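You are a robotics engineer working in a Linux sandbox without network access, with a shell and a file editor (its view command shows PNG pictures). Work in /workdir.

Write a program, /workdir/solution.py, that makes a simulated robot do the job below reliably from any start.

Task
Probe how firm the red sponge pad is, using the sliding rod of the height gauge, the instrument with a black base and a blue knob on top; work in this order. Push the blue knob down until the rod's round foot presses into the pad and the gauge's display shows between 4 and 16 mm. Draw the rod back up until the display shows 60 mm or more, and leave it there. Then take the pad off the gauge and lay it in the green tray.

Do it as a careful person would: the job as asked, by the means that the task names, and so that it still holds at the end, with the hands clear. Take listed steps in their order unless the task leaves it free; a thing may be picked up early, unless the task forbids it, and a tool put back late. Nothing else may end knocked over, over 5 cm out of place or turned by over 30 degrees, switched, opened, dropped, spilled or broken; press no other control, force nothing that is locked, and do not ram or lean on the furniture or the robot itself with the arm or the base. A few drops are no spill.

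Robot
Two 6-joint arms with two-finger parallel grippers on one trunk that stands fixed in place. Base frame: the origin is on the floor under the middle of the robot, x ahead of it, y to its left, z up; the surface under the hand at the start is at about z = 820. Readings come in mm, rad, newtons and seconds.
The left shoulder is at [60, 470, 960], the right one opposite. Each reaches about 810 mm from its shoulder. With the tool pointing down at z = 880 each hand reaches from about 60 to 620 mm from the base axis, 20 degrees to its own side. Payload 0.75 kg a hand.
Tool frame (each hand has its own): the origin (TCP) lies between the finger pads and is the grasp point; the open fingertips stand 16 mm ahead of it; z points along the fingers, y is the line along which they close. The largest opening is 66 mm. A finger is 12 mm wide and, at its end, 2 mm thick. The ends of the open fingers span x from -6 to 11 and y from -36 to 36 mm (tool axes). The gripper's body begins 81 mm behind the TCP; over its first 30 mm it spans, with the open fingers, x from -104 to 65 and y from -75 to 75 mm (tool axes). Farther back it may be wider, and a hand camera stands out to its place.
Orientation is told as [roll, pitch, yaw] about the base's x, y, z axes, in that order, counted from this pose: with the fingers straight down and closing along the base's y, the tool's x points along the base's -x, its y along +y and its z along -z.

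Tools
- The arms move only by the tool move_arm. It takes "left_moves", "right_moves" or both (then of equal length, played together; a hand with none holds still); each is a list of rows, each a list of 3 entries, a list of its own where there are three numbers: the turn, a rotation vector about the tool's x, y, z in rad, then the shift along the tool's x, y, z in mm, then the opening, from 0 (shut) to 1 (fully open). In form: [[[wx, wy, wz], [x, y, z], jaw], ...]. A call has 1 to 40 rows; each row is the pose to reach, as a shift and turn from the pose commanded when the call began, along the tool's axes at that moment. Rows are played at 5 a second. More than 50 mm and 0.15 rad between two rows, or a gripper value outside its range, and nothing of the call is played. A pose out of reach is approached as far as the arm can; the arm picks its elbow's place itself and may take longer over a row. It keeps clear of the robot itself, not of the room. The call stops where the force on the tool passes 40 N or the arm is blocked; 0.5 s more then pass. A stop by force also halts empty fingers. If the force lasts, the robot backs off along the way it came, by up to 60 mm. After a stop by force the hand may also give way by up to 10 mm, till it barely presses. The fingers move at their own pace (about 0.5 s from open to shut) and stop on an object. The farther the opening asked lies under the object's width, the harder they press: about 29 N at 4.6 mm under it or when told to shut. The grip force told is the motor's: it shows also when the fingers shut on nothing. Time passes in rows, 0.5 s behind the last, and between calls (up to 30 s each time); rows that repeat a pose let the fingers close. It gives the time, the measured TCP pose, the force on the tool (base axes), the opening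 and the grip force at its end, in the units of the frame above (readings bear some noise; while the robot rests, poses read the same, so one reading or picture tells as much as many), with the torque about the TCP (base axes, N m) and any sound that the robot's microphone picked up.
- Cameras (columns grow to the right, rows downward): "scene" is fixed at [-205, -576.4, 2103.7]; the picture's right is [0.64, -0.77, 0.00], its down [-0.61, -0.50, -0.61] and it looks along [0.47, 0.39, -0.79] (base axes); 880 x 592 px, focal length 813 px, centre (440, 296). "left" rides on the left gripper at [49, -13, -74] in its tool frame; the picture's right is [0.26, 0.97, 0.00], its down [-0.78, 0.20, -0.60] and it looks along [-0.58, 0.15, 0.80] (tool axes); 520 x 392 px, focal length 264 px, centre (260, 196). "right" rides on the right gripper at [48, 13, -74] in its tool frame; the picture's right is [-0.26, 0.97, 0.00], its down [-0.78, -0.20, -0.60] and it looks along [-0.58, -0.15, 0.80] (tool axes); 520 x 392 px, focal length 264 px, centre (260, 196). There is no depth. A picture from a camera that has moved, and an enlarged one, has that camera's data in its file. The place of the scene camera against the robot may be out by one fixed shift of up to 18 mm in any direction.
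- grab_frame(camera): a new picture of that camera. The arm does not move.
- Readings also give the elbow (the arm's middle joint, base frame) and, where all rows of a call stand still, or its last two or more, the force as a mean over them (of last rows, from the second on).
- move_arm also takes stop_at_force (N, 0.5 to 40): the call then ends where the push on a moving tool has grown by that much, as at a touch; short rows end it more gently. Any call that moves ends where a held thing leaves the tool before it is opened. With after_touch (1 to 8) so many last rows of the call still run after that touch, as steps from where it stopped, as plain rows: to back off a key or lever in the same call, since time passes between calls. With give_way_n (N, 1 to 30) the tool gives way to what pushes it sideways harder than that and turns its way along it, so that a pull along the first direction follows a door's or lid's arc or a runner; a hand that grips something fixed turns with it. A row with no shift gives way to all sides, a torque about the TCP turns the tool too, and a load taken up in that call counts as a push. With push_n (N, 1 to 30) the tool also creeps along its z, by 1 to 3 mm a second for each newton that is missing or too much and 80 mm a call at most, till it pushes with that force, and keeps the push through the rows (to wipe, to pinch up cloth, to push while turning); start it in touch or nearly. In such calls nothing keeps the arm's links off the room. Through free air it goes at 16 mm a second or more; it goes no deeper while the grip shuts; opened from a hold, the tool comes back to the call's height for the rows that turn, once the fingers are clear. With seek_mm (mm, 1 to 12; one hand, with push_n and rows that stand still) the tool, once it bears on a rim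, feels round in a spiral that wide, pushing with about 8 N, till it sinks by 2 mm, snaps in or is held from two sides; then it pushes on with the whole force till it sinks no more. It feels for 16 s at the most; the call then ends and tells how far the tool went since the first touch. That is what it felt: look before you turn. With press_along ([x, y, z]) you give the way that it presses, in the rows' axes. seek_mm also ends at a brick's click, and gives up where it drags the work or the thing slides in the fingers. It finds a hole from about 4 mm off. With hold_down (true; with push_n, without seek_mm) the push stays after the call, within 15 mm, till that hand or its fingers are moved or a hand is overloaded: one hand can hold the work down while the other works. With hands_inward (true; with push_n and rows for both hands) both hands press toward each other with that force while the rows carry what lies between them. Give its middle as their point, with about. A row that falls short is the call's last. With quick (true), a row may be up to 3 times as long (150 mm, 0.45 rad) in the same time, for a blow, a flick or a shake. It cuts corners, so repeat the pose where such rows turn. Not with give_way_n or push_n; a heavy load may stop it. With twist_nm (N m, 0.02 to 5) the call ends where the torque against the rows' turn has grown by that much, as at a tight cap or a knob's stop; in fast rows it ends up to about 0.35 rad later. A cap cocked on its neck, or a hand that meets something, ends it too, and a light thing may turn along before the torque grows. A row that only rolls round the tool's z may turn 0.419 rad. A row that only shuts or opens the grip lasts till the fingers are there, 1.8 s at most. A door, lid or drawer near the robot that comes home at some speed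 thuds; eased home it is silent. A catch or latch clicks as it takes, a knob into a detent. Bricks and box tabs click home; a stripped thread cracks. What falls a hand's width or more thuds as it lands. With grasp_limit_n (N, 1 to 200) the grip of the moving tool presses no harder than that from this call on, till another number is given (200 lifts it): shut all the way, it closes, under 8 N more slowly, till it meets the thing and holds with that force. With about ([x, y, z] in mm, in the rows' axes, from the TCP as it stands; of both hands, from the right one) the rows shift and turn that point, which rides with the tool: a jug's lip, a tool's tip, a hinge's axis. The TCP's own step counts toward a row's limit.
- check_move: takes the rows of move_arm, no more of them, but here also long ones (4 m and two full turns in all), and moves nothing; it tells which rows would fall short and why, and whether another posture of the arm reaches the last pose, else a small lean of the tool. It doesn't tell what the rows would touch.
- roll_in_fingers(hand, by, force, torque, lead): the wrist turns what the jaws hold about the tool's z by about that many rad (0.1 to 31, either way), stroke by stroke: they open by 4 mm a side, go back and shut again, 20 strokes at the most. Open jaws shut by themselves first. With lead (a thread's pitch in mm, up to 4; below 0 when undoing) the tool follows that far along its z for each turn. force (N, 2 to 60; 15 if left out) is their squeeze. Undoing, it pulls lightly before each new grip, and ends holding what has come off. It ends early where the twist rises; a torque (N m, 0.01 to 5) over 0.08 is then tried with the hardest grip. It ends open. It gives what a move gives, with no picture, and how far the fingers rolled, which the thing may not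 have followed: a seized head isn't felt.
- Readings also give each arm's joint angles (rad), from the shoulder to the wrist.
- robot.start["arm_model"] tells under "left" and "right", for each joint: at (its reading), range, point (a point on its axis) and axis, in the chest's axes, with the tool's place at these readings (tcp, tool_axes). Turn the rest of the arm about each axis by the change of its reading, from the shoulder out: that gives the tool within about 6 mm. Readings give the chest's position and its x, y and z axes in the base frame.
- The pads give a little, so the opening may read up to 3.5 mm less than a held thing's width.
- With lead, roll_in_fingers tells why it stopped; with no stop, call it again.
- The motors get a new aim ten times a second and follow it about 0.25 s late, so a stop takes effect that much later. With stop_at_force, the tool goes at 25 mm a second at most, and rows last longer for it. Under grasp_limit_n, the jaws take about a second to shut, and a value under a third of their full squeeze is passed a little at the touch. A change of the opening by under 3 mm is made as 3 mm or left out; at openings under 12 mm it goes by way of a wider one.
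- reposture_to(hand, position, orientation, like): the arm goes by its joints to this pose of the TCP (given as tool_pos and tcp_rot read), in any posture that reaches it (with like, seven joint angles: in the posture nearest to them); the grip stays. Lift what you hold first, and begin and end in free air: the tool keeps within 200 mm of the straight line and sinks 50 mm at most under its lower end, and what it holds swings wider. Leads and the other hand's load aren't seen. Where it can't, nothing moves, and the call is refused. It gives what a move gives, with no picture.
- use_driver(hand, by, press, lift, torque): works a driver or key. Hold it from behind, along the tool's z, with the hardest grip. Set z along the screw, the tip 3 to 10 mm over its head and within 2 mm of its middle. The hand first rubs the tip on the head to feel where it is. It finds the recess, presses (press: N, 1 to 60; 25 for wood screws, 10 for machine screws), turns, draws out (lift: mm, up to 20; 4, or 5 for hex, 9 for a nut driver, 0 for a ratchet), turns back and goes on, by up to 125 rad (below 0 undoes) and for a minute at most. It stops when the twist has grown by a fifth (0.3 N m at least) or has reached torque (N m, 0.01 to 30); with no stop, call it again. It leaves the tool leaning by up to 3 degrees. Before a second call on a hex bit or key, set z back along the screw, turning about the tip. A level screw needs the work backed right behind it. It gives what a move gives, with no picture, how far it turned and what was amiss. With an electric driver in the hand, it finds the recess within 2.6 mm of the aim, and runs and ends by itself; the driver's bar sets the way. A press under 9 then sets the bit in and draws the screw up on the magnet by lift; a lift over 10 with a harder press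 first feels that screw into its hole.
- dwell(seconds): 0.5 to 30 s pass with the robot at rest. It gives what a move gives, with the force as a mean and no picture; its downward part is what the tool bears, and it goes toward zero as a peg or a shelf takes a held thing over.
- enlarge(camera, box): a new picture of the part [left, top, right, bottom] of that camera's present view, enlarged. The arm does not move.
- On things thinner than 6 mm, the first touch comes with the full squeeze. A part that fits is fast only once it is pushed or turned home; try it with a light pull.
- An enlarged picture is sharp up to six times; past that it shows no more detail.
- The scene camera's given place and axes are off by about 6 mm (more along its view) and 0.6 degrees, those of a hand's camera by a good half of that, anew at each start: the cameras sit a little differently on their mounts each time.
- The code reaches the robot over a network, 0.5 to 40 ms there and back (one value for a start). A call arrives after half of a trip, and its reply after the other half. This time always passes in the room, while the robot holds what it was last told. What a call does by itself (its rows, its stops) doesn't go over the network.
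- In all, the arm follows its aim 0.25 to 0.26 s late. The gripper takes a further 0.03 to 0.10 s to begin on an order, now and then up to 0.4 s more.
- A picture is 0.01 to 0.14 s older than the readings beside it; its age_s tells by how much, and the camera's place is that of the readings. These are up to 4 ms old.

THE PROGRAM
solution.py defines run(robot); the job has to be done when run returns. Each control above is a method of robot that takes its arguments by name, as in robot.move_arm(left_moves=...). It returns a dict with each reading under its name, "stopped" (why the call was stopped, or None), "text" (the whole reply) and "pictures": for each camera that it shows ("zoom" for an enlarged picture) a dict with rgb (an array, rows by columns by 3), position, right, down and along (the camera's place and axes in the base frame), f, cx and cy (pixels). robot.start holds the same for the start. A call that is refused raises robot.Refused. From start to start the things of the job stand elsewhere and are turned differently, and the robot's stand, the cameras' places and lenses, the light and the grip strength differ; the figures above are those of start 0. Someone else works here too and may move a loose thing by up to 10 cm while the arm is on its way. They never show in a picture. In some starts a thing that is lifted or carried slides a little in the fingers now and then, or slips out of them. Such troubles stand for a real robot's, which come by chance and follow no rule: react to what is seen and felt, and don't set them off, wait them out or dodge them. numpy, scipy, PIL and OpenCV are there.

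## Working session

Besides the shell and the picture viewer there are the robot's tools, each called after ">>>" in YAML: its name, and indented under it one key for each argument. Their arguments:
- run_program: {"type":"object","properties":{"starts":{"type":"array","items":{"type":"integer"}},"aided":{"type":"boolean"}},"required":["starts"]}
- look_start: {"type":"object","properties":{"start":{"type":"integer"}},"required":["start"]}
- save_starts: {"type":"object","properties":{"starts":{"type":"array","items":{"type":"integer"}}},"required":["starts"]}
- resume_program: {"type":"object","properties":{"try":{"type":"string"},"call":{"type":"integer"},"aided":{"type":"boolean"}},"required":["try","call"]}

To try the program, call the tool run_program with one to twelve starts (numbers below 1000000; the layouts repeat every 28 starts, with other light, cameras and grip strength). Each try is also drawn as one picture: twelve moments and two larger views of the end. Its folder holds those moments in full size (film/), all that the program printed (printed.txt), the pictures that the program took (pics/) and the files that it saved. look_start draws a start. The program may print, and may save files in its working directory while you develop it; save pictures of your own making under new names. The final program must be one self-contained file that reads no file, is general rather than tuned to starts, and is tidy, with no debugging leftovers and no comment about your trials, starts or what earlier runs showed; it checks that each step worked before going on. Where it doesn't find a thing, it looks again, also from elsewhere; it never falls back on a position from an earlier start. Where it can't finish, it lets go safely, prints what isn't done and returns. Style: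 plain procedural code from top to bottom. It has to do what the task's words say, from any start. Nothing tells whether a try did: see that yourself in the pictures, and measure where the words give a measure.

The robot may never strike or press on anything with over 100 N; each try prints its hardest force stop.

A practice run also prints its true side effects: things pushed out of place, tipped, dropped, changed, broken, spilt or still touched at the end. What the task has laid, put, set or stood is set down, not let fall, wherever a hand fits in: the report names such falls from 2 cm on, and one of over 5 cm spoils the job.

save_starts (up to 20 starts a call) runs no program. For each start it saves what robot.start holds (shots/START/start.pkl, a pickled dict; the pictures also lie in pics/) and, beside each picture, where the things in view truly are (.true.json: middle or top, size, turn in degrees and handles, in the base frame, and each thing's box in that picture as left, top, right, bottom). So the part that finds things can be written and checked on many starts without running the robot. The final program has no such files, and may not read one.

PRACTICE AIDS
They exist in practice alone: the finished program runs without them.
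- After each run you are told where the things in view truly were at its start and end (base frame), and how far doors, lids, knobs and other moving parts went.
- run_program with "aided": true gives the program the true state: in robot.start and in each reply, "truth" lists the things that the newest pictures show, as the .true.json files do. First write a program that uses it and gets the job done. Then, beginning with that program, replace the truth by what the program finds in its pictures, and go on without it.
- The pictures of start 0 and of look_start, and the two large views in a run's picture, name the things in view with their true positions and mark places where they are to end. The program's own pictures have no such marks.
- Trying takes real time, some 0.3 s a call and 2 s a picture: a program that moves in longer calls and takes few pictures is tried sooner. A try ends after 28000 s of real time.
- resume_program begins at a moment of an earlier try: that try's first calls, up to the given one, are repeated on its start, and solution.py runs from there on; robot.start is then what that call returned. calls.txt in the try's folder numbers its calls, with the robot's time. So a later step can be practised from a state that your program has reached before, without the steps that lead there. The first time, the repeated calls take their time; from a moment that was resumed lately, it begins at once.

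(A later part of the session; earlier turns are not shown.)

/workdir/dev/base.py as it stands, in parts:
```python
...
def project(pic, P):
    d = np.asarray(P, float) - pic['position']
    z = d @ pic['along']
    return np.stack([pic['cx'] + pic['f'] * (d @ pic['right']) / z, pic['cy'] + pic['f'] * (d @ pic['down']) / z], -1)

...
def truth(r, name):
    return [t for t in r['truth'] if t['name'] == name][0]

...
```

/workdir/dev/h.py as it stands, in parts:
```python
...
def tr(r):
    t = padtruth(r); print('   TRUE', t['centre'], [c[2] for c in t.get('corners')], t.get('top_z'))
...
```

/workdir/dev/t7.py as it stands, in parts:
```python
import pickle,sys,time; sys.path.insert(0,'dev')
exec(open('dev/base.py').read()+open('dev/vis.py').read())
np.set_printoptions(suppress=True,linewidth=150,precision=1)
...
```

```bash
cd /workdir; cat dev/h.py; cat dev/e5.py; cat dev/e6.py; cat summ.py; cat dev/mont.py
```

```text
np.set_printoptions(suppress=True,linewidth=200,precision=1)
def Rz(a): return Rot.from_euler('z', a, degrees=True).as_matrix()
def see_pad(robot, cam, P, Rp):
    r = note(robot.grab_frame(camera='right'), 'pad')
    pic = r['pictures']['right']; p, R = pose('right')
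    o = sharpen(outline_of(redness(pic['rgb']) > 0.15), red_chroma(pic['rgb']))
    c, Rf, inl, med = fit_pad(cam, o, R.T @ (P - p), R.T @ Rp)
    if S.get('verbose', 1) or inl < .7: print('pad in tool', c, np.degrees(Rot.from_matrix(R @ Rf @ Rp.T).as_rotvec()), round(inl, 2), round(med, 2))
    return p + R @ c, R @ Rf
def padtruth(r):
    for t in r.get('truth', []):
        if t['name'] == 'scouring pad': S['pt'] = t
    return S['pt']
def padpose(t):
    c = np.array(t['corners']); e = c[1] - c[0]; e2 = c[2] - c[1]
    if np.linalg.norm(e2) > np.linalg.norm(e): e = e2
    return np.array(t['centre']), np.degrees(np.arctan2(e[1], e[0]))
def tr(r):
    t = padtruth(r); print('   TRUE', t['centre'], [c[2] for c in t.get('corners')], t.get('top_z'))
def shot(robot, P, hand=True):
    if hand: padtruth(note(robot.grab_frame(camera='right')))
    sc = robot.start['pictures']['scene']; u = project(sc, P)
    padtruth(note(robot.enlarge(camera='scene', box=[int(u[0] - 74), int(u[1] - 50), int(u[0] + 74), int(u[1] + 50)])))
def goto(robot, p, R, jaw=None, tol=2.5, n=3, **kw):
    for k in range(n):
        r = move(robot, 'right', p, R, jaw, **kw)
        if np.linalg.norm(pose('right')[0] - p) < tol or r['stopped']: break
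    return r
TIP = np.array([3.5, 0, 16.5])
def run(robot):
    begin(robot)
    P, yaw = padpose(padtruth(robot.start)); Rp = Rz(90)
    cam = calibrate(robot.start['pictures']['right'], 'right', *pose('right'))[0]
    Rw = frame(-45, 40)
    tip = np.array([-49.5, 33.5, -8]) + 27 * unit([1, -1, 0])
    def want(P, Rp, back, up): return P + Rp @ (tip - Rw @ TIP - Rw[:, 2] * back + [0, 0, up]), Rp @ Rw
    move(robot, 'right', *want(P, Rp, 120, 60))
    goto(robot, *want(P, Rp, 40, 30), n=1)
    for back, up in ((20, 20), (5, 12)):
        P, Rp = see_pad(robot, cam, P, Rp)
        goto(robot, *want(P, Rp, back, up), n=1)
    goto(robot, *want(P, Rp, 0, 6), n=1)
    shot(robot, P)
    for j in (0.75, 0.6, 0.5):
        r = rel(robot, 'right', [0, 0, 0], jaw=j, tail=2); print(r['right_grasp_force']); tr(r)
    shot(robot, P)
    p, R = pose('right')
    goto(robot, p + [-15, -15, 20], R, n=2)
    shot(robot, P)
    goto(robot, p + [-120, -30, 40], R, n=1)
    shot(robot, P + [-120, -30, 40]); tr({})
    dump()
def aim(hand, eye, target, px, az_hint=None):
    """pose of a hand whose camera at `eye` sees `target` at tool direction px (deg from z toward -x)"""
    d = unit(np.asarray(target) - eye)
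    R = frame(np.degrees(np.arctan2(d[1], d[0])), -np.degrees(np.arcsin(d[2])) + px)
    return np.asarray(eye) - R @ [48.5, 13 if hand == 'right' else -13, -73], R
def disp(robot, D):
    pic = note(robot.grab_frame(camera='left'))['pictures']['left'] if 'lp' not in S else S['lp']
    S['lp'] = pic
    u = project(pic, D)
    r = note(robot.enlarge(camera='left', box=[int(u[0] - 65), int(u[1] - 49), int(u[0] + 65), int(u[1] + 49)]), 'disp')
    print('   now', [t.get('now') for t in r['truth'] if t['name'] == 'gauge plunger'], [(t['centre'], t['top_z']) for t in r['truth'] if t['name'] == 'scouring pad'])
def run(robot):
    begin(robot)
    K = np.array(truth(robot.start, 'gauge plunger')['handles'][0])
    P, yaw = padpose(padtruth(robot.start))
    cam = calibrate(robot.start['pictures']['right'], 'right', *pose('right'))[0]
    D = K + [-18, 0, -123]
    move(robot, 'left', *aim('left', D + [-270, 210, 40], D, 20))
    for az, dn in ((-15, 25), (0, 10), (0, 40), (0, 25)):
        R = frame(az, dn)
        goto(robot, K - R[:, 2] * 70, R, n=1)
        r = note(robot.grab_frame(camera='right'), 'k1')
    for back in (35, 0):
        p, R_ = pose('right')
        c, Rf, inl, med, sc, o = see_knob(cam, r['pictures']['right']['rgb'], R_.T @ (K - p), R_.T, cylinder(14, 18))
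        print(c, p + R_ @ c - K, inl, med, sc)
        K = p + R_ @ c
        goto(robot, K - R[:, 2] * back - R[:, 0] * 2, R, n=2)
        r = note(robot.grab_frame(camera='right'), 'k2')
    r = rel(robot, 'right', [0, 0, 0], jaw=0.0, tail=3); print(r['right_grasp_force'])
    disp(robot, D)
    p, R = pose('right')
    for k in range(9):
        rel(robot, 'right', [0, 0, -22 if k < 2 else -4.5]); print('   z', pose('right')[0] - p)
        disp(robot, D)
    shot(robot, P)
    for k in range(3):
        rel(robot, 'right', [0, 0, 27]); print('   z', pose('right')[0] - p)
        disp(robot, D)
    note(robot.grab_frame(camera='left'))
    dump()
import pickle,json,numpy as np
def truth(s):
    t={}
    for c in ('left','right','scene'):
        for x in json.load(open(f'shots/{s}/pics/000_{c}.true.json'))['things']:
            if x['name']=='green tray' and 'centre' in x: t['tray body']=x
            else: t[x['name']]=x
    return t
if __name__=='__main__':
  for s in range(40):
    d=pickle.load(open(f'shots/{s}/start.pkl','rb'))
    t=truth(s)
    g=t.get('height gauge');p=t.get('gauge plunger');q=t.get('scouring pad');r=t.get('green tray')
    o=[s]
    if g:o+=['G',g['centre'],g['yaw']]
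    if p:o+=['K',p.get('handles'),p['now']]
    if q:
        o+=['P',q['centre']]
        if 'corners' in q:
            c=np.array(q['corners']); e=c[1]-c[0]; e2=c[2]-c[1]
            o+=[round(np.degrees(np.arctan2(e[1],e[0]))),round(np.linalg.norm(e)),round(np.linalg.norm(e2)),q['top_z']]
    if r:o+=['T',r['top'],r['yaw']]
    o+=['cam',d['pictures']['scene']['position'].round(),d['pictures']['scene']['f'],d['right_tool_pos'],d['chest position'], [k for k in t if k not in ('height gauge','gauge plunger','scouring pad','green tray','tray body')]]
    print(*o)
import sys
from PIL import Image, ImageDraw
def mont(files,out,cols=2,w=880):
    ims=[Image.open(f).convert('RGB') for f in files]
    ims=[i.resize((w,int(i.height*w/i.width)),Image.BICUBIC) for i in ims]
    h=max(i.height for i in ims)
    M=Image.new('RGB',(w*cols,h*((len(ims)+cols-1)//cols)))
    for k,i in enumerate(ims):
        ImageDraw.Draw(i).text((3,3),'/'.join(files[k].split('/')[-3:]),fill=(255,255,0))
        M.paste(i,(w*(k%cols),h*(k//cols)))
    M.save(out)
if __name__=='__main__':
    mont(sys.argv[4:],sys.argv[1],int(sys.argv[2]),int(sys.argv[3]))
```

```bash
cd /workdir; python3 summ.py | head -30 | cut -c1-330; python3 dev/mont.py /tmp/m.png 3 600 shots/{0,3,7,12,19,25}/pics/000_scene.png; ls runs/008_start19 runs/008_start19/pics; cat shots/0/pics/000_scene.true.json | head -c 2500
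```

```text
0 G [560.0, -260.0, 960.0] -90.0 K [[533.0, -260.0, 1148.0]] 1.3 P [513.0, -260.0, 868.0] 90 96 64 876.0 T [386.0, -3.0, 823.0] 85.0 cam [-205. -576. 2104.] 813.3 [300.4, -469.9, 1157.9] [0.0, -0.2, 960.0] []
1 K [[533.0, -210.0, 1148.0]] 1.3 P [513.0, -210.0, 868.0] 90 96 64 876.0 T [357.0, 209.0, 823.0] -8.0 cam [ 167.  117. 2015.] 530.0 [300.6, -469.9, 1157.9] [-0.1, -0.1, 959.9] []
2 K [[533.0, -210.0, 1148.0]] 1.3 P [513.0, -210.0, 868.0] 90 96 64 876.0 T [329.0, 198.0, 823.0] -88.0 cam [  27.   26. 1991.] 641.2 [300.5, -470.5, 1158.6] [0.1, -0.0, 960.2] []
3 K [[583.0, -210.0, 1148.0]] 1.3 P [563.0, -210.0, 868.0] 90 96 64 876.0 T [424.0, 207.0, 823.0] 45.0 cam [  34.  -55. 1983.] 639.7 [300.7, -470.0, 1158.2] [0.0, 0.1, 959.9] []
4 K [[533.0, -210.0, 1148.0]] 1.3 P [513.0, -210.0, 868.0] 90 96 64 876.0 T [411.0, 120.0, 823.0] -94.0 cam [ 167.  148. 2008.] 599.1 [300.5, -470.6, 1158.6] [-0.1, -0.0, 960.0] []
5 K [[533.0, -210.0, 1148.0]] 1.3 P [513.0, -210.0, 868.0] 90 96 64 876.0 T [373.0, 121.0, 823.0] -23.0 cam [  46.  151. 1975.] 658.2 [300.3, -470.2, 1158.2] [0.0, -0.2, 960.2] []
6 G [560.0, -260.0, 960.0] -90.0 K [[533.0, -260.0, 1148.0]] 1.3 P [513.0, -260.0, 868.0] 90 96 64 876.0 T [324.0, 99.0, 823.0] -75.0 cam [  54.  -32. 1999.] 673.0 [301.0, -469.7, 1158.3] [0.0, 0.0, 960.1] []
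7 G [560.0, -260.0, 960.0] -90.0 K [[533.0, -260.0, 1148.0]] 1.3 P [513.0, -260.0, 868.0] 90 96 64 876.0 T [368.0, 33.0, 823.0] -14.0 cam [ 169.  198. 2002.] 606.6 [300.7, -470.6, 1158.1] [0.1, 0.0, 959.9] []
8 K [[583.0, -210.0, 1148.0]] 1.3 P [563.0, -210.0, 868.0] 90 96 64 876.0 T [399.0, 48.0, 823.0] 139.0 cam [  94.   -4. 1997.] 587.6 [300.7, -470.5, 1158.2] [0.1, -0.0, 960.0] []
9 K [[533.0, -210.0, 1148.0]] 1.3 P [513.0, -210.0, 868.0] 90 96 64 876.0 T [386.0, 190.0, 823.0] 22.0 cam [ 215.  -77. 2026.] 813.3 [300.4, -470.5, 1158.5] [-0.1, -0.0, 960.0] []
10 K [[533.0, -210.0, 1148.0]] 1.3 P [513.0, -210.0, 868.0] 90 96 64 876.0 T [430.0, 202.0, 823.0] -108.0 cam [  41.  -30. 1981.] 658.1 [300.5, -469.6, 1158.1] [-0.1, -0.0, 959.9] []
11 K [[533.0, -210.0, 1148.0]] 1.3 P [513.0, -210.0, 868.0] 90 96 64 876.0 T [379.0, 108.0, 823.0] 77.0 cam [  -3.   34. 1970.] 664.2 [300.5, -469.5, 1158.5] [0.0, 0.1, 960.0] []
12 K [[583.0, -210.0, 1148.0]] 1.3 P [563.0, -210.0, 868.0] 90 96 64 876.0 T [379.0, 144.0, 823.0] 84.0 cam [ 188.   42. 2024.] 590.1 [300.8, -470.4, 1157.9] [0.0, 0.1, 960.2] []
13 K [[533.0, -210.0, 1148.0]] 1.3 P [513.0, -210.0, 868.0] 90 96 64 876.0 T [332.0, 153.0, 823.0] -7.0 cam [ 210.  212. 2006.] 560.7 [300.3, -469.6, 1158.6] [-0.0, 0.1, 960.0] []
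14 K [[533.0, -210.0, 1148.0]] 1.3 P [513.0, -210.0, 868.0] 90 96 64 876.0 T [327.0, 26.0, 823.0] 103.0 cam [  48.   44. 1996.] 643.0 [300.4, -470.0, 1158.5] [0.0, 0.2, 960.0] []
15 K [[533.0, -210.0, 1148.0]] 1.3 P [513.0, -210.0, 868.0] 90 96 64 876.0 T [335.0, 152.0, 823.0] -110.0 cam [   2.  -29. 1981.] 670.0 [300.1, -469.7, 1158.7] [-0.1, -0.1, 960.2] []
16 K [[533.0, -210.0, 1148.0]] 1.3 P [513.0, -210.0, 868.0] 90 96 64 876.0 T [352.0, 183.0, 823.0] -72.0 cam [ -24.   88. 1964.] 611.2 [300.6, -469.7, 1158.1] [-0.1, -0.0, 959.8] []
17 K [[583.0, -260.0, 1148.0]] 1.3 P [563.0, -260.0, 868.0] 90 96 64 876.0 T [430.0, 78.0, 823.0] -132.0 cam [ 224.  153. 2019.] 579.9 [300.5, -470.3, 1158.6] [0.0, -0.0, 960.0] []
18 K [[583.0, -210.0, 1148.0]] 1.3 P [563.0, -210.0, 868.0] 90 96 64 876.0 T [476.0, 65.0, 823.0] -93.0 cam [  98.   -7. 1994.] 644.9 [300.8, -470.0, 1158.0] [0.0, -0.1, 960.0] []
19 K [[583.0, -160.0, 1148.0]] 1.3 P [563.0, -160.0, 868.0] 90 96 64 876.0 T [379.0, 150.0, 823.0] -115.0 cam [  87.  -31. 1997.] 663.1 [300.8, -470.5, 1158.4] [0.1, -0.1, 960.0] []
20 K [[533.0, -210.0, 1148.0]] 1.3 P [513.0, -210.0, 868.0] 90 96 64 876.0 T [313.0, 63.0, 823.0] 80.0 cam [  66.   26. 2002.] 635.9 [300.2, -469.7, 1158.6] [0.2, -0.0, 960.0] []
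21 K [[583.0, -210.0, 1148.0]] 1.3 P [563.0, -210.0, 868.0] 90 96 64 876.0 T [418.0, 220.0, 823.0] 34.0 cam [-265. -588. 2061.] 813.3 [300.6, -469.7, 1158.4] [-0.1, -0.3, 959.9] []
22 K [[533.0, -210.0, 1148.0]] 1.3 P [513.0, -210.0, 868.0] 90 96 64 876.0 T [332.0, 183.0, 823.0] 2.0 cam [-125. -565. 1681.] 707.0 [300.9, -469.6, 1158.5] [0.1, -0.1, 959.6] []
23 K [[533.0, -210.0, 1148.0]] 1.3 P [513.0, -210.0, 868.0] 90 96 64 876.0 T [378.0, 205.0, 823.0] 39.0 cam [  80.   39. 2016.] 680.6 [300.4, -470.0, 1158.4] [-0.0, -0.1, 960.1] []
24 K [[533.0, -210.0, 1148.0]] 1.3 P [513.0, -210.0, 868.0] 90 96 64 876.0 T [385.0, 225.0, 823.0] -77.0 cam [  22.   46. 1996.] 679.6 [300.2, -470.2, 1158.7] [0.1, -0.1, 960.1] []
25 G [560.0, -260.0, 960.0] -90.0 K [[533.0, -260.0, 1148.0]] 1.3 P [513.0, -260.0, 868.0] 90 96 64 876.0 T [390.0, 129.0, 823.0] 63.0 cam [  39. -135. 1973.] 712.8 [300.4, -470.4, 1158.3] [0.1, 0.2, 960.1] []
26 K [[533.0, -210.0, 1148.0]] 1.3 P [513.0, -210.0, 868.0] 90 96 64 876.0 T [349.0, 1.0, 823.0] -171.0 cam [ -25.   61. 1962.] 656.2 [300.7, -470.4, 1158.4] [-0.1, 0.3, 960.1] []
27 K [[583.0, -210.0, 1148.0]] 1.3 P [563.0, -210.0, 868.0] 90 96 64 876.0 T [398.0, 62.0, 823.0] 113.0 cam [  54.   84. 1980.] 703.1 [300.5, -470.0, 1158.0] [-0.1, -0.3, 960.0] []
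28 G [560.0, -260.0, 960.0] -90.0 K [[533.0, -260.0, 1148.0]] 1.3 P [513.0, -260.0, 868.0] 90 96 64 876.0 T [386.0, -3.0, 823.0] 85.0 cam [-258. -261. 1754.] 691.6 [300.5, -470.0, 1158.4] [-0.2, -0.0, 960.1] []
29 K [[533.0, -210.0, 1148.0]] 1.3 P [513.0, -210.0, 868.0] 90 96 64 876.0 T [357.0, 209.0, 823.0] -8.0 cam [ 168.  132. 2013.] 525.0 [300.8, -469.6, 1157.9] [-0.0, -0.1, 960.1] []
runs/008_start19:
calls.txt
film
film.png
log.pkl
pics
printed.txt
solution.py

runs/008_start19/pics:
000_left.json
000_left.png
000_right.json
000_right.png
000_scene.json
000_scene.png
004_right.json
004_right.png
006_right.json
006_right.png
008_right.json
008_right.png
010_right.json
010_right.png
014_right.json
014_right.png
016_right.json
016_right.png
018_left.json
018_left.png
019_zoom.json
019_zoom.png
021_zoom.json
021_zoom.png
023_zoom.json
023_zoom.png
026_zoom.json
026_zoom.png
028_zoom.json
028_zoom.png
030_zoom.json
030_zoom.png
032_zoom.json
032_zoom.png
034_zoom.json
034_zoom.png
036_zoom.json
036_zoom.png
038_zoom.json
038_zoom.png
039_right.json
039_right.png
040_zoom.json
040_zoom.png
043_zoom.json
043_zoom.png
045_zoom.json
045_zoom.png
047_zoom.json
047_zoom.png
048_left.json
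048_left.png
{"time_s": 0.0, "things": [{"name": "gauge plunger", "centre": [533.0, -260.0, 1026.0], "handles": [[533.0, -260.0, 1148.0]], "moves": "slides", "axis": [0.0, 0.0, -1.0], "now": 1.3, "shut_open": [0.0, 70.0], "box": [549, 277, 597, 382]}, {"name": "scouring pad", "centre": [513.0, -260.0, 868.0], "corners": [[545.0, -308.0, 867.0], [545.0, -212.0, 869.0], [481.0, -212.0, 869.0], [481.0, -308.0, 869.0]], "top_z": 876.0, "box": [523, 365, 590, 423]}, {"name": "green tray", "top": [386.0, -3.0, 823.0], "size": [244.0, 174.0], "yaw": 85.0}, {"name": "height gauge", "centre": [560.0, -260.0, 960.0], "size": [160.0, 190.0, 280.0], "yaw": -90.0, "tilt": 0, "foot_top_z": [820.0, 1100.0], "box": [503, 264, 636, 450]}]}
```

View /tmp/m.png

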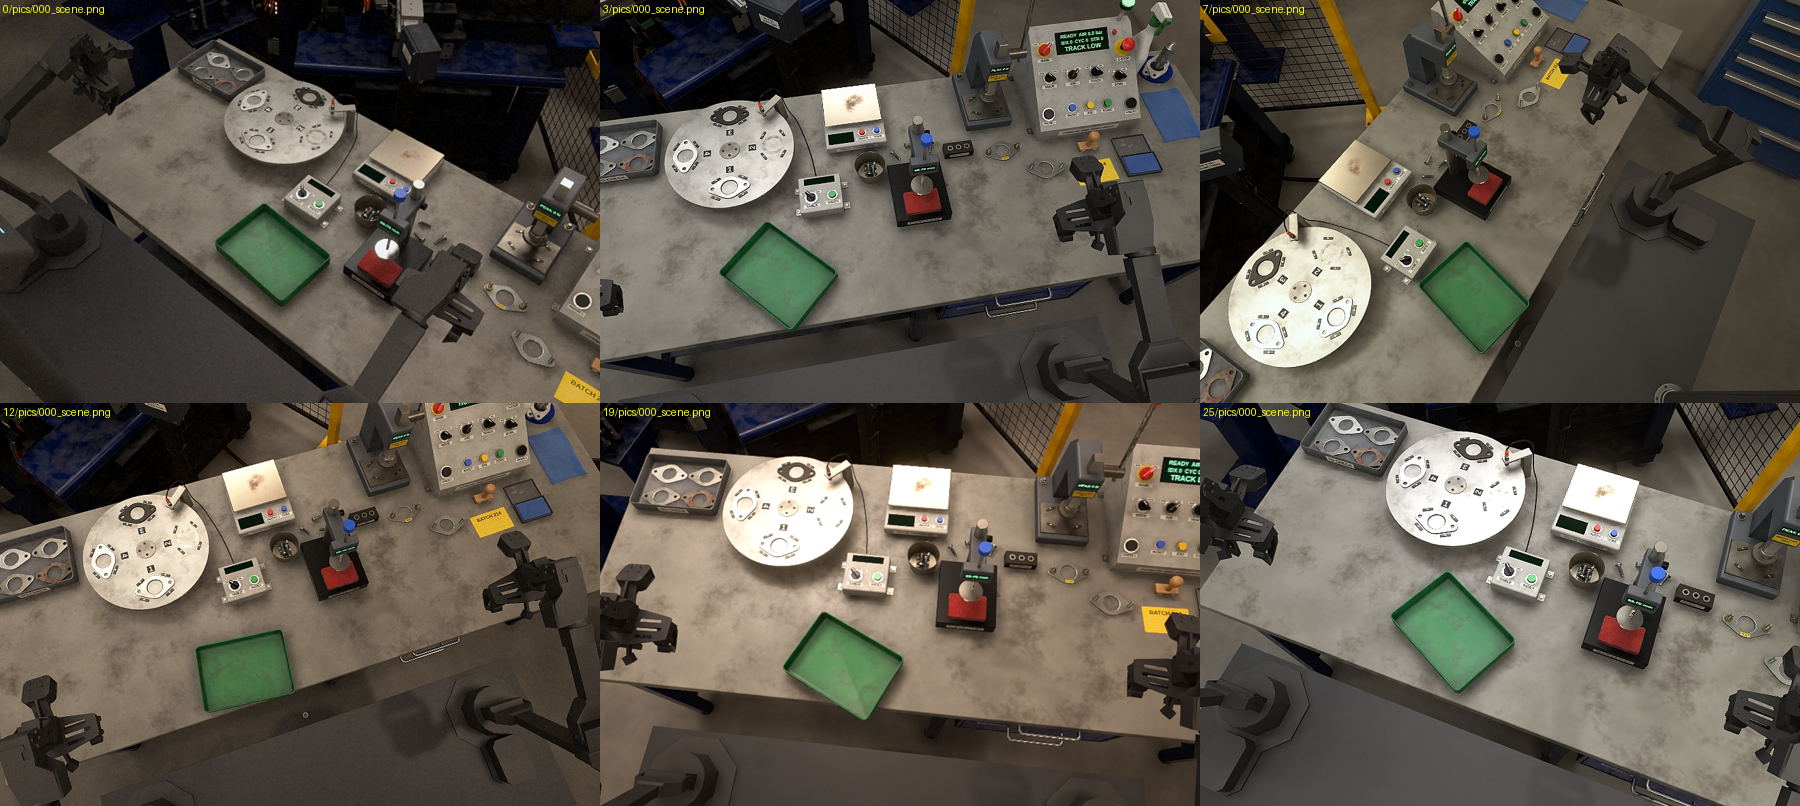

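```bash
cd /workdir; mkdir -p src; cat > dev/t8.py <<'EOF'
import pickle, numpy as np, cv2, sys
sys.path.insert(0,'.')
from summ import truth
exec(open('dev/base.py').read().replace('def truth','def truth_'))
tiles=[]
for s in range(40):
    d=pickle.load(open(f'shots/{s}/start.pkl','rb')); t=truth(s); pic=d['pictures']['scene']
    K=np.array(t['gauge plunger']['handles'][0])
    u=project(pic,K+[0,0,-130]).astype(int)
    im=np.pad(pic['rgb'],((100,100),(100,100),(0,0)))[u[1]+100-70:u[1]+100+70,u[0]+100-60:u[0]+100+60]
    im=cv2.resize(im,None,fx=1.6,fy=1.6,interpolation=cv2.INTER_CUBIC)
    cv2.putText(im,str(s),(2,14),0,0.5,(255,255,0))
    tiles.append(im)
M=np.vstack([np.hstack(tiles[i:i+10]) for i in range(0,40,10)])
cv2.imwrite('/tmp/m.png',M[...,::-1])
EOF
python3 dev/t8.py
```

```text
(no output)
```

View /tmp/m.png

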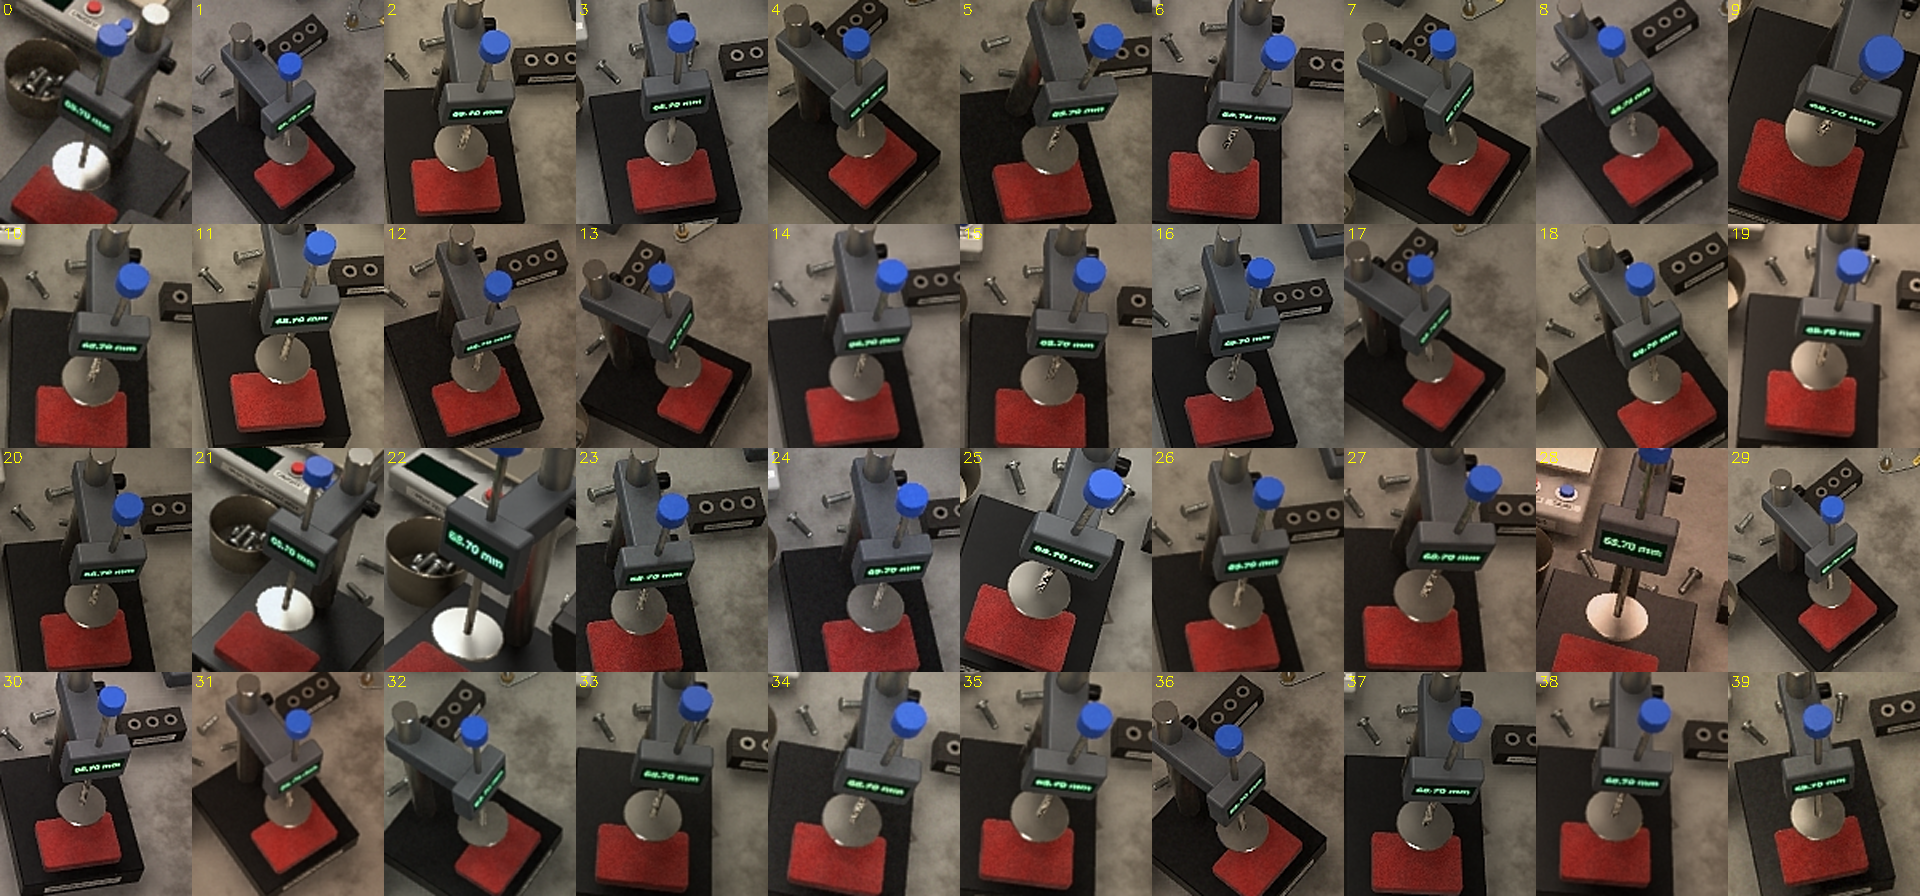

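```bash
cd /workdir; cat > src/a_head.py <<'EOF'
"""Probe the red sponge pad with the height gauge, then lay the pad in the green tray.

Lengths are in mm. A pose is a pair (position, 3x3 matrix of axes). The gauge's frame stands on
the table under the rod, with x pointing from the display towards the column.
"""
import itertools
import re

import cv2
import numpy as np
from scipy.ndimage import map_coordinates
from scipy.optimize import least_squares
from scipy.spatial.transform import Rotation

TABLE_Z = 820.0
UP = np.array([0.0, 0.0, 1.0])

# Sizes of the things.
PAD = np.array([99.0, 67.0, 16.0])
TRAY = np.array([260.0, 190.0, 40.0])
TRAY_WALL, TRAY_FLOOR = 8.0, 3.0
KNOB = np.array([28.0, 28.0, 17.0])
KNOB_HEIGHT, ROD_TRAVEL = 329.3, 70.0
DISPLAY = np.array([-15.0, 0.0, 215.0])
PAD_SEAT = np.array([-20.0, 0.0, 48.0])

FINGER_OUTLINES = np.array([
    [[15.4, -33, -5.7], [8.6, -33, 16.5], [-1.7, -33, 16.5], [-5.5, -33, -1.2]],
    [[14.2, 33, 1.7], [8.8, 33, 16.6], [-1.6, 33, 16.7], [-3.3, 33, -4.0]]])

EOF
cat > src/b_geom.py <<'EOF'

# ---------------------------------------------------------------- geometry

def unit(v):
    return np.asarray(v, float) / np.linalg.norm(v)


def turn(axis, degrees):
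    return Rotation.from_euler(axis, degrees, degrees=True).as_matrix()


def heading(v):
    return np.degrees(np.arctan2(v[1], v[0]))


def pointing(azimuth, dip):
    """Axes of a tool that points to the azimuth, dip degrees below level, camera underneath."""
    return turn('z', azimuth) @ turn('y', dip + 90)


def project(cam, points):
    d = np.asarray(points, float) - cam['position']
    uv = np.stack([d @ cam['right'], d @ cam['down']], -1) / np.maximum(d @ cam['along'], 1)[..., None]
    return uv * cam['f'] + [cam['cx'], cam['cy']]


def rays(cam, uv):
    xy = (np.asarray(uv, float) - [cam['cx'], cam['cy']]) / cam['f']
    return cam['along'] + xy @ np.array([cam['right'], cam['down']])


def cast(cam, uv, z):
    """The points at height z that the pixels show."""
    d = rays(cam, uv)
    return cam['position'] + d * (z - cam['position'][2]) / d[..., 2:]


def carried(cam, position, axes):
    """The camera of a frame's own coordinates, placed where that frame is."""
    turned = {k: axes @ cam[k] for k in ('right', 'down', 'along')}
    return {**cam, **turned, 'position': position + axes @ cam['position']}


def rounded_block(size, corner, edge=0.0):
    """Points that span a block with rounded corners and edges."""
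    points = []
    for signs in itertools.product((1, -1), repeat=3):
        for a, b in itertools.product(np.linspace(0, np.pi / 2, 7), np.linspace(0, np.pi / 2, 3)):
            r = corner - edge + edge * np.cos(b)
            bulge = [r * np.cos(a), r * np.sin(a), edge * np.sin(b)]
            points.append((size / 2 - [corner, corner, edge] + bulge) * signs)
    return np.unique(np.round(points, 3), axis=0)


PAD_SHAPE = rounded_block(PAD, 6, 1.5)
TRAY_SHAPE = rounded_block(TRAY, 14)
KNOB_SHAPE = rounded_block(KNOB, KNOB[0] / 2)

EOF
cat > src/c_vis.py <<'EOF'

# ---------------------------------------------------------------- seeing

def sample(image, uv):
    return map_coordinates(image, [uv[..., 1] - 0.5, uv[..., 0] - 0.5], order=1, mode='nearest')


def colour_of(pic, colour):
    """Mask of the pixels of that colour, and an image that steps sharply at their border."""
    r, g, b = cv2.GaussianBlur(pic['rgb'].astype(np.float32), (0, 0), 0.8).transpose(2, 0, 1)
    if colour == 'red':
        return r - np.maximum(g, b) - np.abs(g - b) > 0.15 * (r + 25), r - 0.6 * (g + b)
    if colour == 'green':
        return g - np.maximum(r, b) > 0.15 * (g + 25), g - np.maximum(r, b)
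    return b - np.maximum(r, g) > 0.2 * (b + 25), b - r


def blobs(mask):
    """Outlines of the mask's patches, the largest first."""
    found = cv2.findContours(mask.astype(np.uint8), cv2.RETR_EXTERNAL, cv2.CHAIN_APPROX_NONE)[0]
    return [c[:, 0] + 0.5 for c in sorted(found, key=cv2.contourArea, reverse=True) if len(c) >= 16]


def area(points):
    return cv2.contourArea(np.float32(points[:, :2]))


def steepest(image, points, normals, steps):
    """The points moved along their normals to where the image rises, and by how much it does."""
    profile = sample(image, points[:, None] + steps[None, :, None] * normals[:, None])
    weight = np.clip(np.gradient(profile, axis=1), 0, None) ** 2
    offset = weight @ steps / (weight.sum(1) + 1e-9)
    return points + normals * offset[:, None], profile[:, -1] - profile[:, 0]


def fine_outline(outline, image):
    """At most 300 points of the outline, to a part of a pixel, none from the picture's border."""
    along = np.roll(outline, -4, 0) - np.roll(outline, 4, 0)
    normals = along[:, ::-1] * [-1, 1] / (np.linalg.norm(along, axis=1)[:, None] + 1e-9)
    normals *= np.sign(((outline - outline.mean(0)) * normals).sum())
    fine = steepest(-image, outline, normals, np.arange(-4, 2.6, 0.25))[0]
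    inside = np.all((outline > 2) & (outline < np.array(image.shape[::-1]) - 2), axis=1)
    return fine[inside][::inside.sum() // 300 + 1]


def outside_by(uv, outline):
    """How far each point of the outline lies outside the convex hull of uv."""
    hull = uv[cv2.convexHull(np.float32(uv), returnPoints=False)[:, 0]]
    sides = np.roll(hull, -1, 0) - hull
    normals = sides[:, ::-1] * [1, -1] / (np.linalg.norm(sides, axis=1)[:, None] + 1e-9)
    return (outline @ normals.T - (hull * normals).sum(1)).max(1)


def fit_shape(cam, outline, shape, pose, rise=100.0, tilt=5.0):
    """The pose, near the given one, in which the shape's silhouette follows the outline.

    rise (mm) and tilt (degrees) say how far it may leave the given height and level.
    Returns the pose and the share of the outline that it explains.
    """
    def placed(x):
        return pose[0] + x[:3], pose[1] @ Rotation.from_rotvec(x[3:], degrees=True).as_matrix()

    def gaps(x):
        centre, axes = placed(x)
        return outside_by(project(cam, centre + shape @ axes.T), outline)

    def misfit(x, scale):
        gap = gaps(x)
        softened = scale * np.sign(gap) * np.sqrt(np.log1p((gap / scale) ** 2))
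        return np.r_[softened * np.where(gap > 0, 1.4, 1), x[2] / rise, x[3:5] / tilt, x[5] / 200]

    x = np.zeros(6)
    for scale in (5, 1):
        x = least_squares(misfit, x, args=(scale,), max_nfev=60).x
    gap = gaps(x)
    return placed(x), np.mean(np.abs(gap) < 1.5) - np.mean(gap > 3)


def find_lying(pic, colour, shape, z):
    """Pose of the coloured thing that lies level with its middle at height z, or None."""
    mask, image = colour_of(pic, colour)
    size = np.ptp(shape, axis=0)
    patches = [(area(cast(pic, o, z)) / size[0] / size[1], o) for o in blobs(mask)]
    patches = sorted((p for p in patches if 0.03 < p[0] < 2), key=lambda p: -p[0])
    if not patches or patches[0][0] < 0.25:
        return None
    middle = cast(pic, patches[0][1], z).mean(0)
    parts = [o for _, o in patches if np.linalg.norm(cast(pic, o, z).mean(0) - middle) < 0.7 * size[0]]
    outline = np.vstack([fine_outline(o, image) for o in parts])
    (x, y), _, angle = cv2.minAreaRect(np.float32(cast(pic, np.vstack(parts), z)[:, :2]))
    fits = [fit_shape(pic, outline, shape, (np.array([x, y, z]), turn('z', angle + a)), 0.1, 0.05)
            for a in (0, 45, 90, 135)]
    pose, share = max(fits, key=lambda fit: fit[1])
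    return pose if share > 0.35 else None


def knob_scores(mask, silhouette):
    """For each pixel, how well a lone patch of that silhouette fits there (1 at best)."""
    n = int(np.abs(silhouette).max() * 1.3) + 2
    inner, outer = np.zeros((2, 2 * n + 1, 2 * n + 1), np.float32)
    for kernel, scale in ((inner, 1), (outer, 1.3)):
        cv2.fillConvexPoly(kernel, cv2.convexHull(np.int32(np.round(silhouette * scale + n))), 1)
    outer -= inner
    return cv2.filter2D(np.float32(mask), -1, inner / inner.sum() - outer / outer.sum())


def find_gauge(pic, reading):
    """Pose of the gauge, known by a blue knob with a line of lit text under it, or None."""
    z = TABLE_Z + KNOB_HEIGHT - ROD_TRAVEL + reading
    mask = colour_of(pic, 'blue')[0]
    lit = colour_of(pic, 'green')[0] & (pic['rgb'][..., 1] > 70)
    lit = cast(pic, np.argwhere(lit)[:, ::-1] + 0.5, TABLE_Z + DISPLAY[2])[:, :2]
    best, best_score = None, 0.45
    for outline in blobs(mask):
        if not 0.5 < area(cast(pic, outline, z)) / KNOB[0] ** 2 < 3:
            continue
        middle = outline.mean(0)
        scores = knob_scores(mask, project(pic, cast(pic, middle, z) + KNOB_SHAPE) - middle)
        v, u = np.indices(scores.shape) + 0.5
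        k = np.argmax(np.where(np.hypot(u - middle[0], v - middle[1]) < np.ptp(outline[:, 0]) / 2, scores, -1))
        knob = cast(pic, [u.flat[k], v.flat[k]], z)
        text = lit[np.linalg.norm(lit - knob[:2], axis=1) < 55]
        if scores.flat[k] < best_score or len(text) < 12:
            continue
        spread, directions = np.linalg.eigh(np.cov(text.T))
        if 10 < np.sqrt(spread[1]) < 22 and spread[0] < spread[1] / 3:
            back = directions[:, 0] * np.sign(directions[:, 0] @ (knob - pic['position'])[:2])
            best, best_score = (np.r_[knob[:2], TABLE_Z], turn('z', heading(back))), scores.flat[k]
    return best

EOF
cat > dev/t9.py <<'EOF'
import pickle, sys, time
sys.path.insert(0,'.')
from summ import truth
for f in ('a_head','b_geom','c_vis'): exec(open(f'src/{f}.py').read())
np.set_printoptions(suppress=True,precision=1,linewidth=200)
def w(a,m=180): return (a+m/2)%m-m/2
for s in range(40):
    d=pickle.load(open(f'shots/{s}/start.pkl','rb')); t=truth(s); pic=d['pictures']['scene']
    K=np.array(t['gauge plunger']['handles'][0]); t0=time.time()
    g=find_gauge(pic,68.7); p=find_lying(pic,'red',PAD_SHAPE,868); tr=find_lying(pic,'green',TRAY_SHAPE,840)
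    eg=(g[0]-K)[:2] if g else None
    ep=(p[0]-t['scouring pad']['centre'])[:2] if p else None
    et=(tr[0]-t['green tray']['top'])[:2] if tr else None
    print(s,'G',eg,g and round(heading(g[1][:,0]),1),'P',ep,p and round(w(heading(p[1][:,0])-90),1),'T',et,tr and round(w(heading(tr[1][:,0])-t['green tray']['yaw']),1),'T-P',et-ep,'P-G',ep-eg,round(time.time()-t0,1))
EOF
python3 dev/t9.py
```

```text
0 G [-9.9 -4. ] -0.2 P [-11.   -1.3] -1.3 T [-9.8  2.4] 1.1 T-P [1.2 3.7] P-G [-1.1  2.6] 0.5
1 G [-2.2  5.2] -0.3 P [-1.3  2.5] 0.5 T [-3.9  3.9] 0.5 T-P [-2.6  1.5] P-G [ 0.9 -2.7] 0.2
2 G [4.3 8.9] -0.6 P [4.4 6.9] -0.1 T [3.5 9.7] 0.1 T-P [-0.9  2.8] P-G [ 0.1 -2. ] 0.3
3 G [ 9.9 -3.9] -0.7 P [12.5 -3.7] -0.4 T [14.8 -0.3] -0.4 T-P [2.4 3.3] P-G [2.6 0.2] 0.5
4 G [16.2 -3.9] 0.5 P [15.4 -7.6] 0.9 T [10.8 -4.7] 0.2 T-P [-4.5  2.9] P-G [-0.8 -3.7] 0.3
5 G [  0.4 -14.6] -0.4 P [  1.1 -14.7] 0.0 T [-0.9 -9.8] -0.2 T-P [-1.9  4.9] P-G [ 0.7 -0.1] 0.4
6 G [-1.4  5.4] -1.8 P [1.1 4.7] -0.1 T [2.2 6.6] 0.1 T-P [1.1 1.9] P-G [ 2.4 -0.7] 0.3
7 G [ -3.9 -10.3] -0.2 P [ -4.1 -13.7] 0.6 T [ -5.2 -11.4] -0.1 T-P [-1.1  2.3] P-G [-0.2 -3.4] 0.4
8 G [19.5 -2.8] -0.5 P [18.9 -4.3] 0.1 T [16.6 -0.8] -0.2 T-P [-2.3  3.5] P-G [-0.6 -1.4] 0.3
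9 G [ 10.  -11.3] -0.4 P [  9.7 -12.8] -0.1 T [ 9.4 -9.1] 0.0 T-P [-0.3  3.8] P-G [-0.3 -1.5] 0.2Traceback (most recent call last):
  File "/workdir/dev/t9.py", line 14, in <module>
    print(s,'G',eg,g and round(heading(g[1][:,0]),1),'P',ep,p and round(w(heading(p[1][:,0])-90),1),'T',et,tr and round(w(heading(tr[1][:,0])-t['green tray']['yaw']),1),'T-P',et-ep,'P-G',ep-eg,round(time.time()-t0,1))
                                                                                                                                                                               ~~^~~
TypeError: unsupported operand type(s) for -: 'float' and 'NoneType'
```

```bash
cd /workdir; cat > /tmp/t.py <<'EOF'
import pickle, sys, time
for f in ('a_head','b_geom','c_vis'): exec(open(f'src/{f}.py').read())
d=pickle.load(open(f'shots/10/start.pkl','rb'));pic=d['pictures']['scene']
m=colour_of(pic,'red')[0]
for o in blobs(m)[:8]: print(o.mean(0),len(o),area(cast(pic,o,868))/99/67)
im=pic['rgb'].copy(); im[m]=[255,0,255]; im[colour_of(pic,'green')[0]]=[0,255,255]
cv2.imwrite('/tmp/m.png',np.hstack([pic['rgb'],im])[...,::-1])
EOF
python3 /tmp/t.py
```

```text
[563.04301075 350.15053763] 186 1.0726598708477721
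[843.41176471  23.71323529] 136 1.3184677571413224
[115.70940171  25.23504274] 234 0.6535679940131479
[817.3852459  146.66393443] 61 0.25424152527374594
[196.84567901  80.51234568] 81 0.07757504102750797
[209.43333333   7.16666667] 30 0.08182060755042313
[492.45833333 218.45833333] 24 0.04037034229034794
[192.70689655  39.22413793] 29 0.061558132505104154
```

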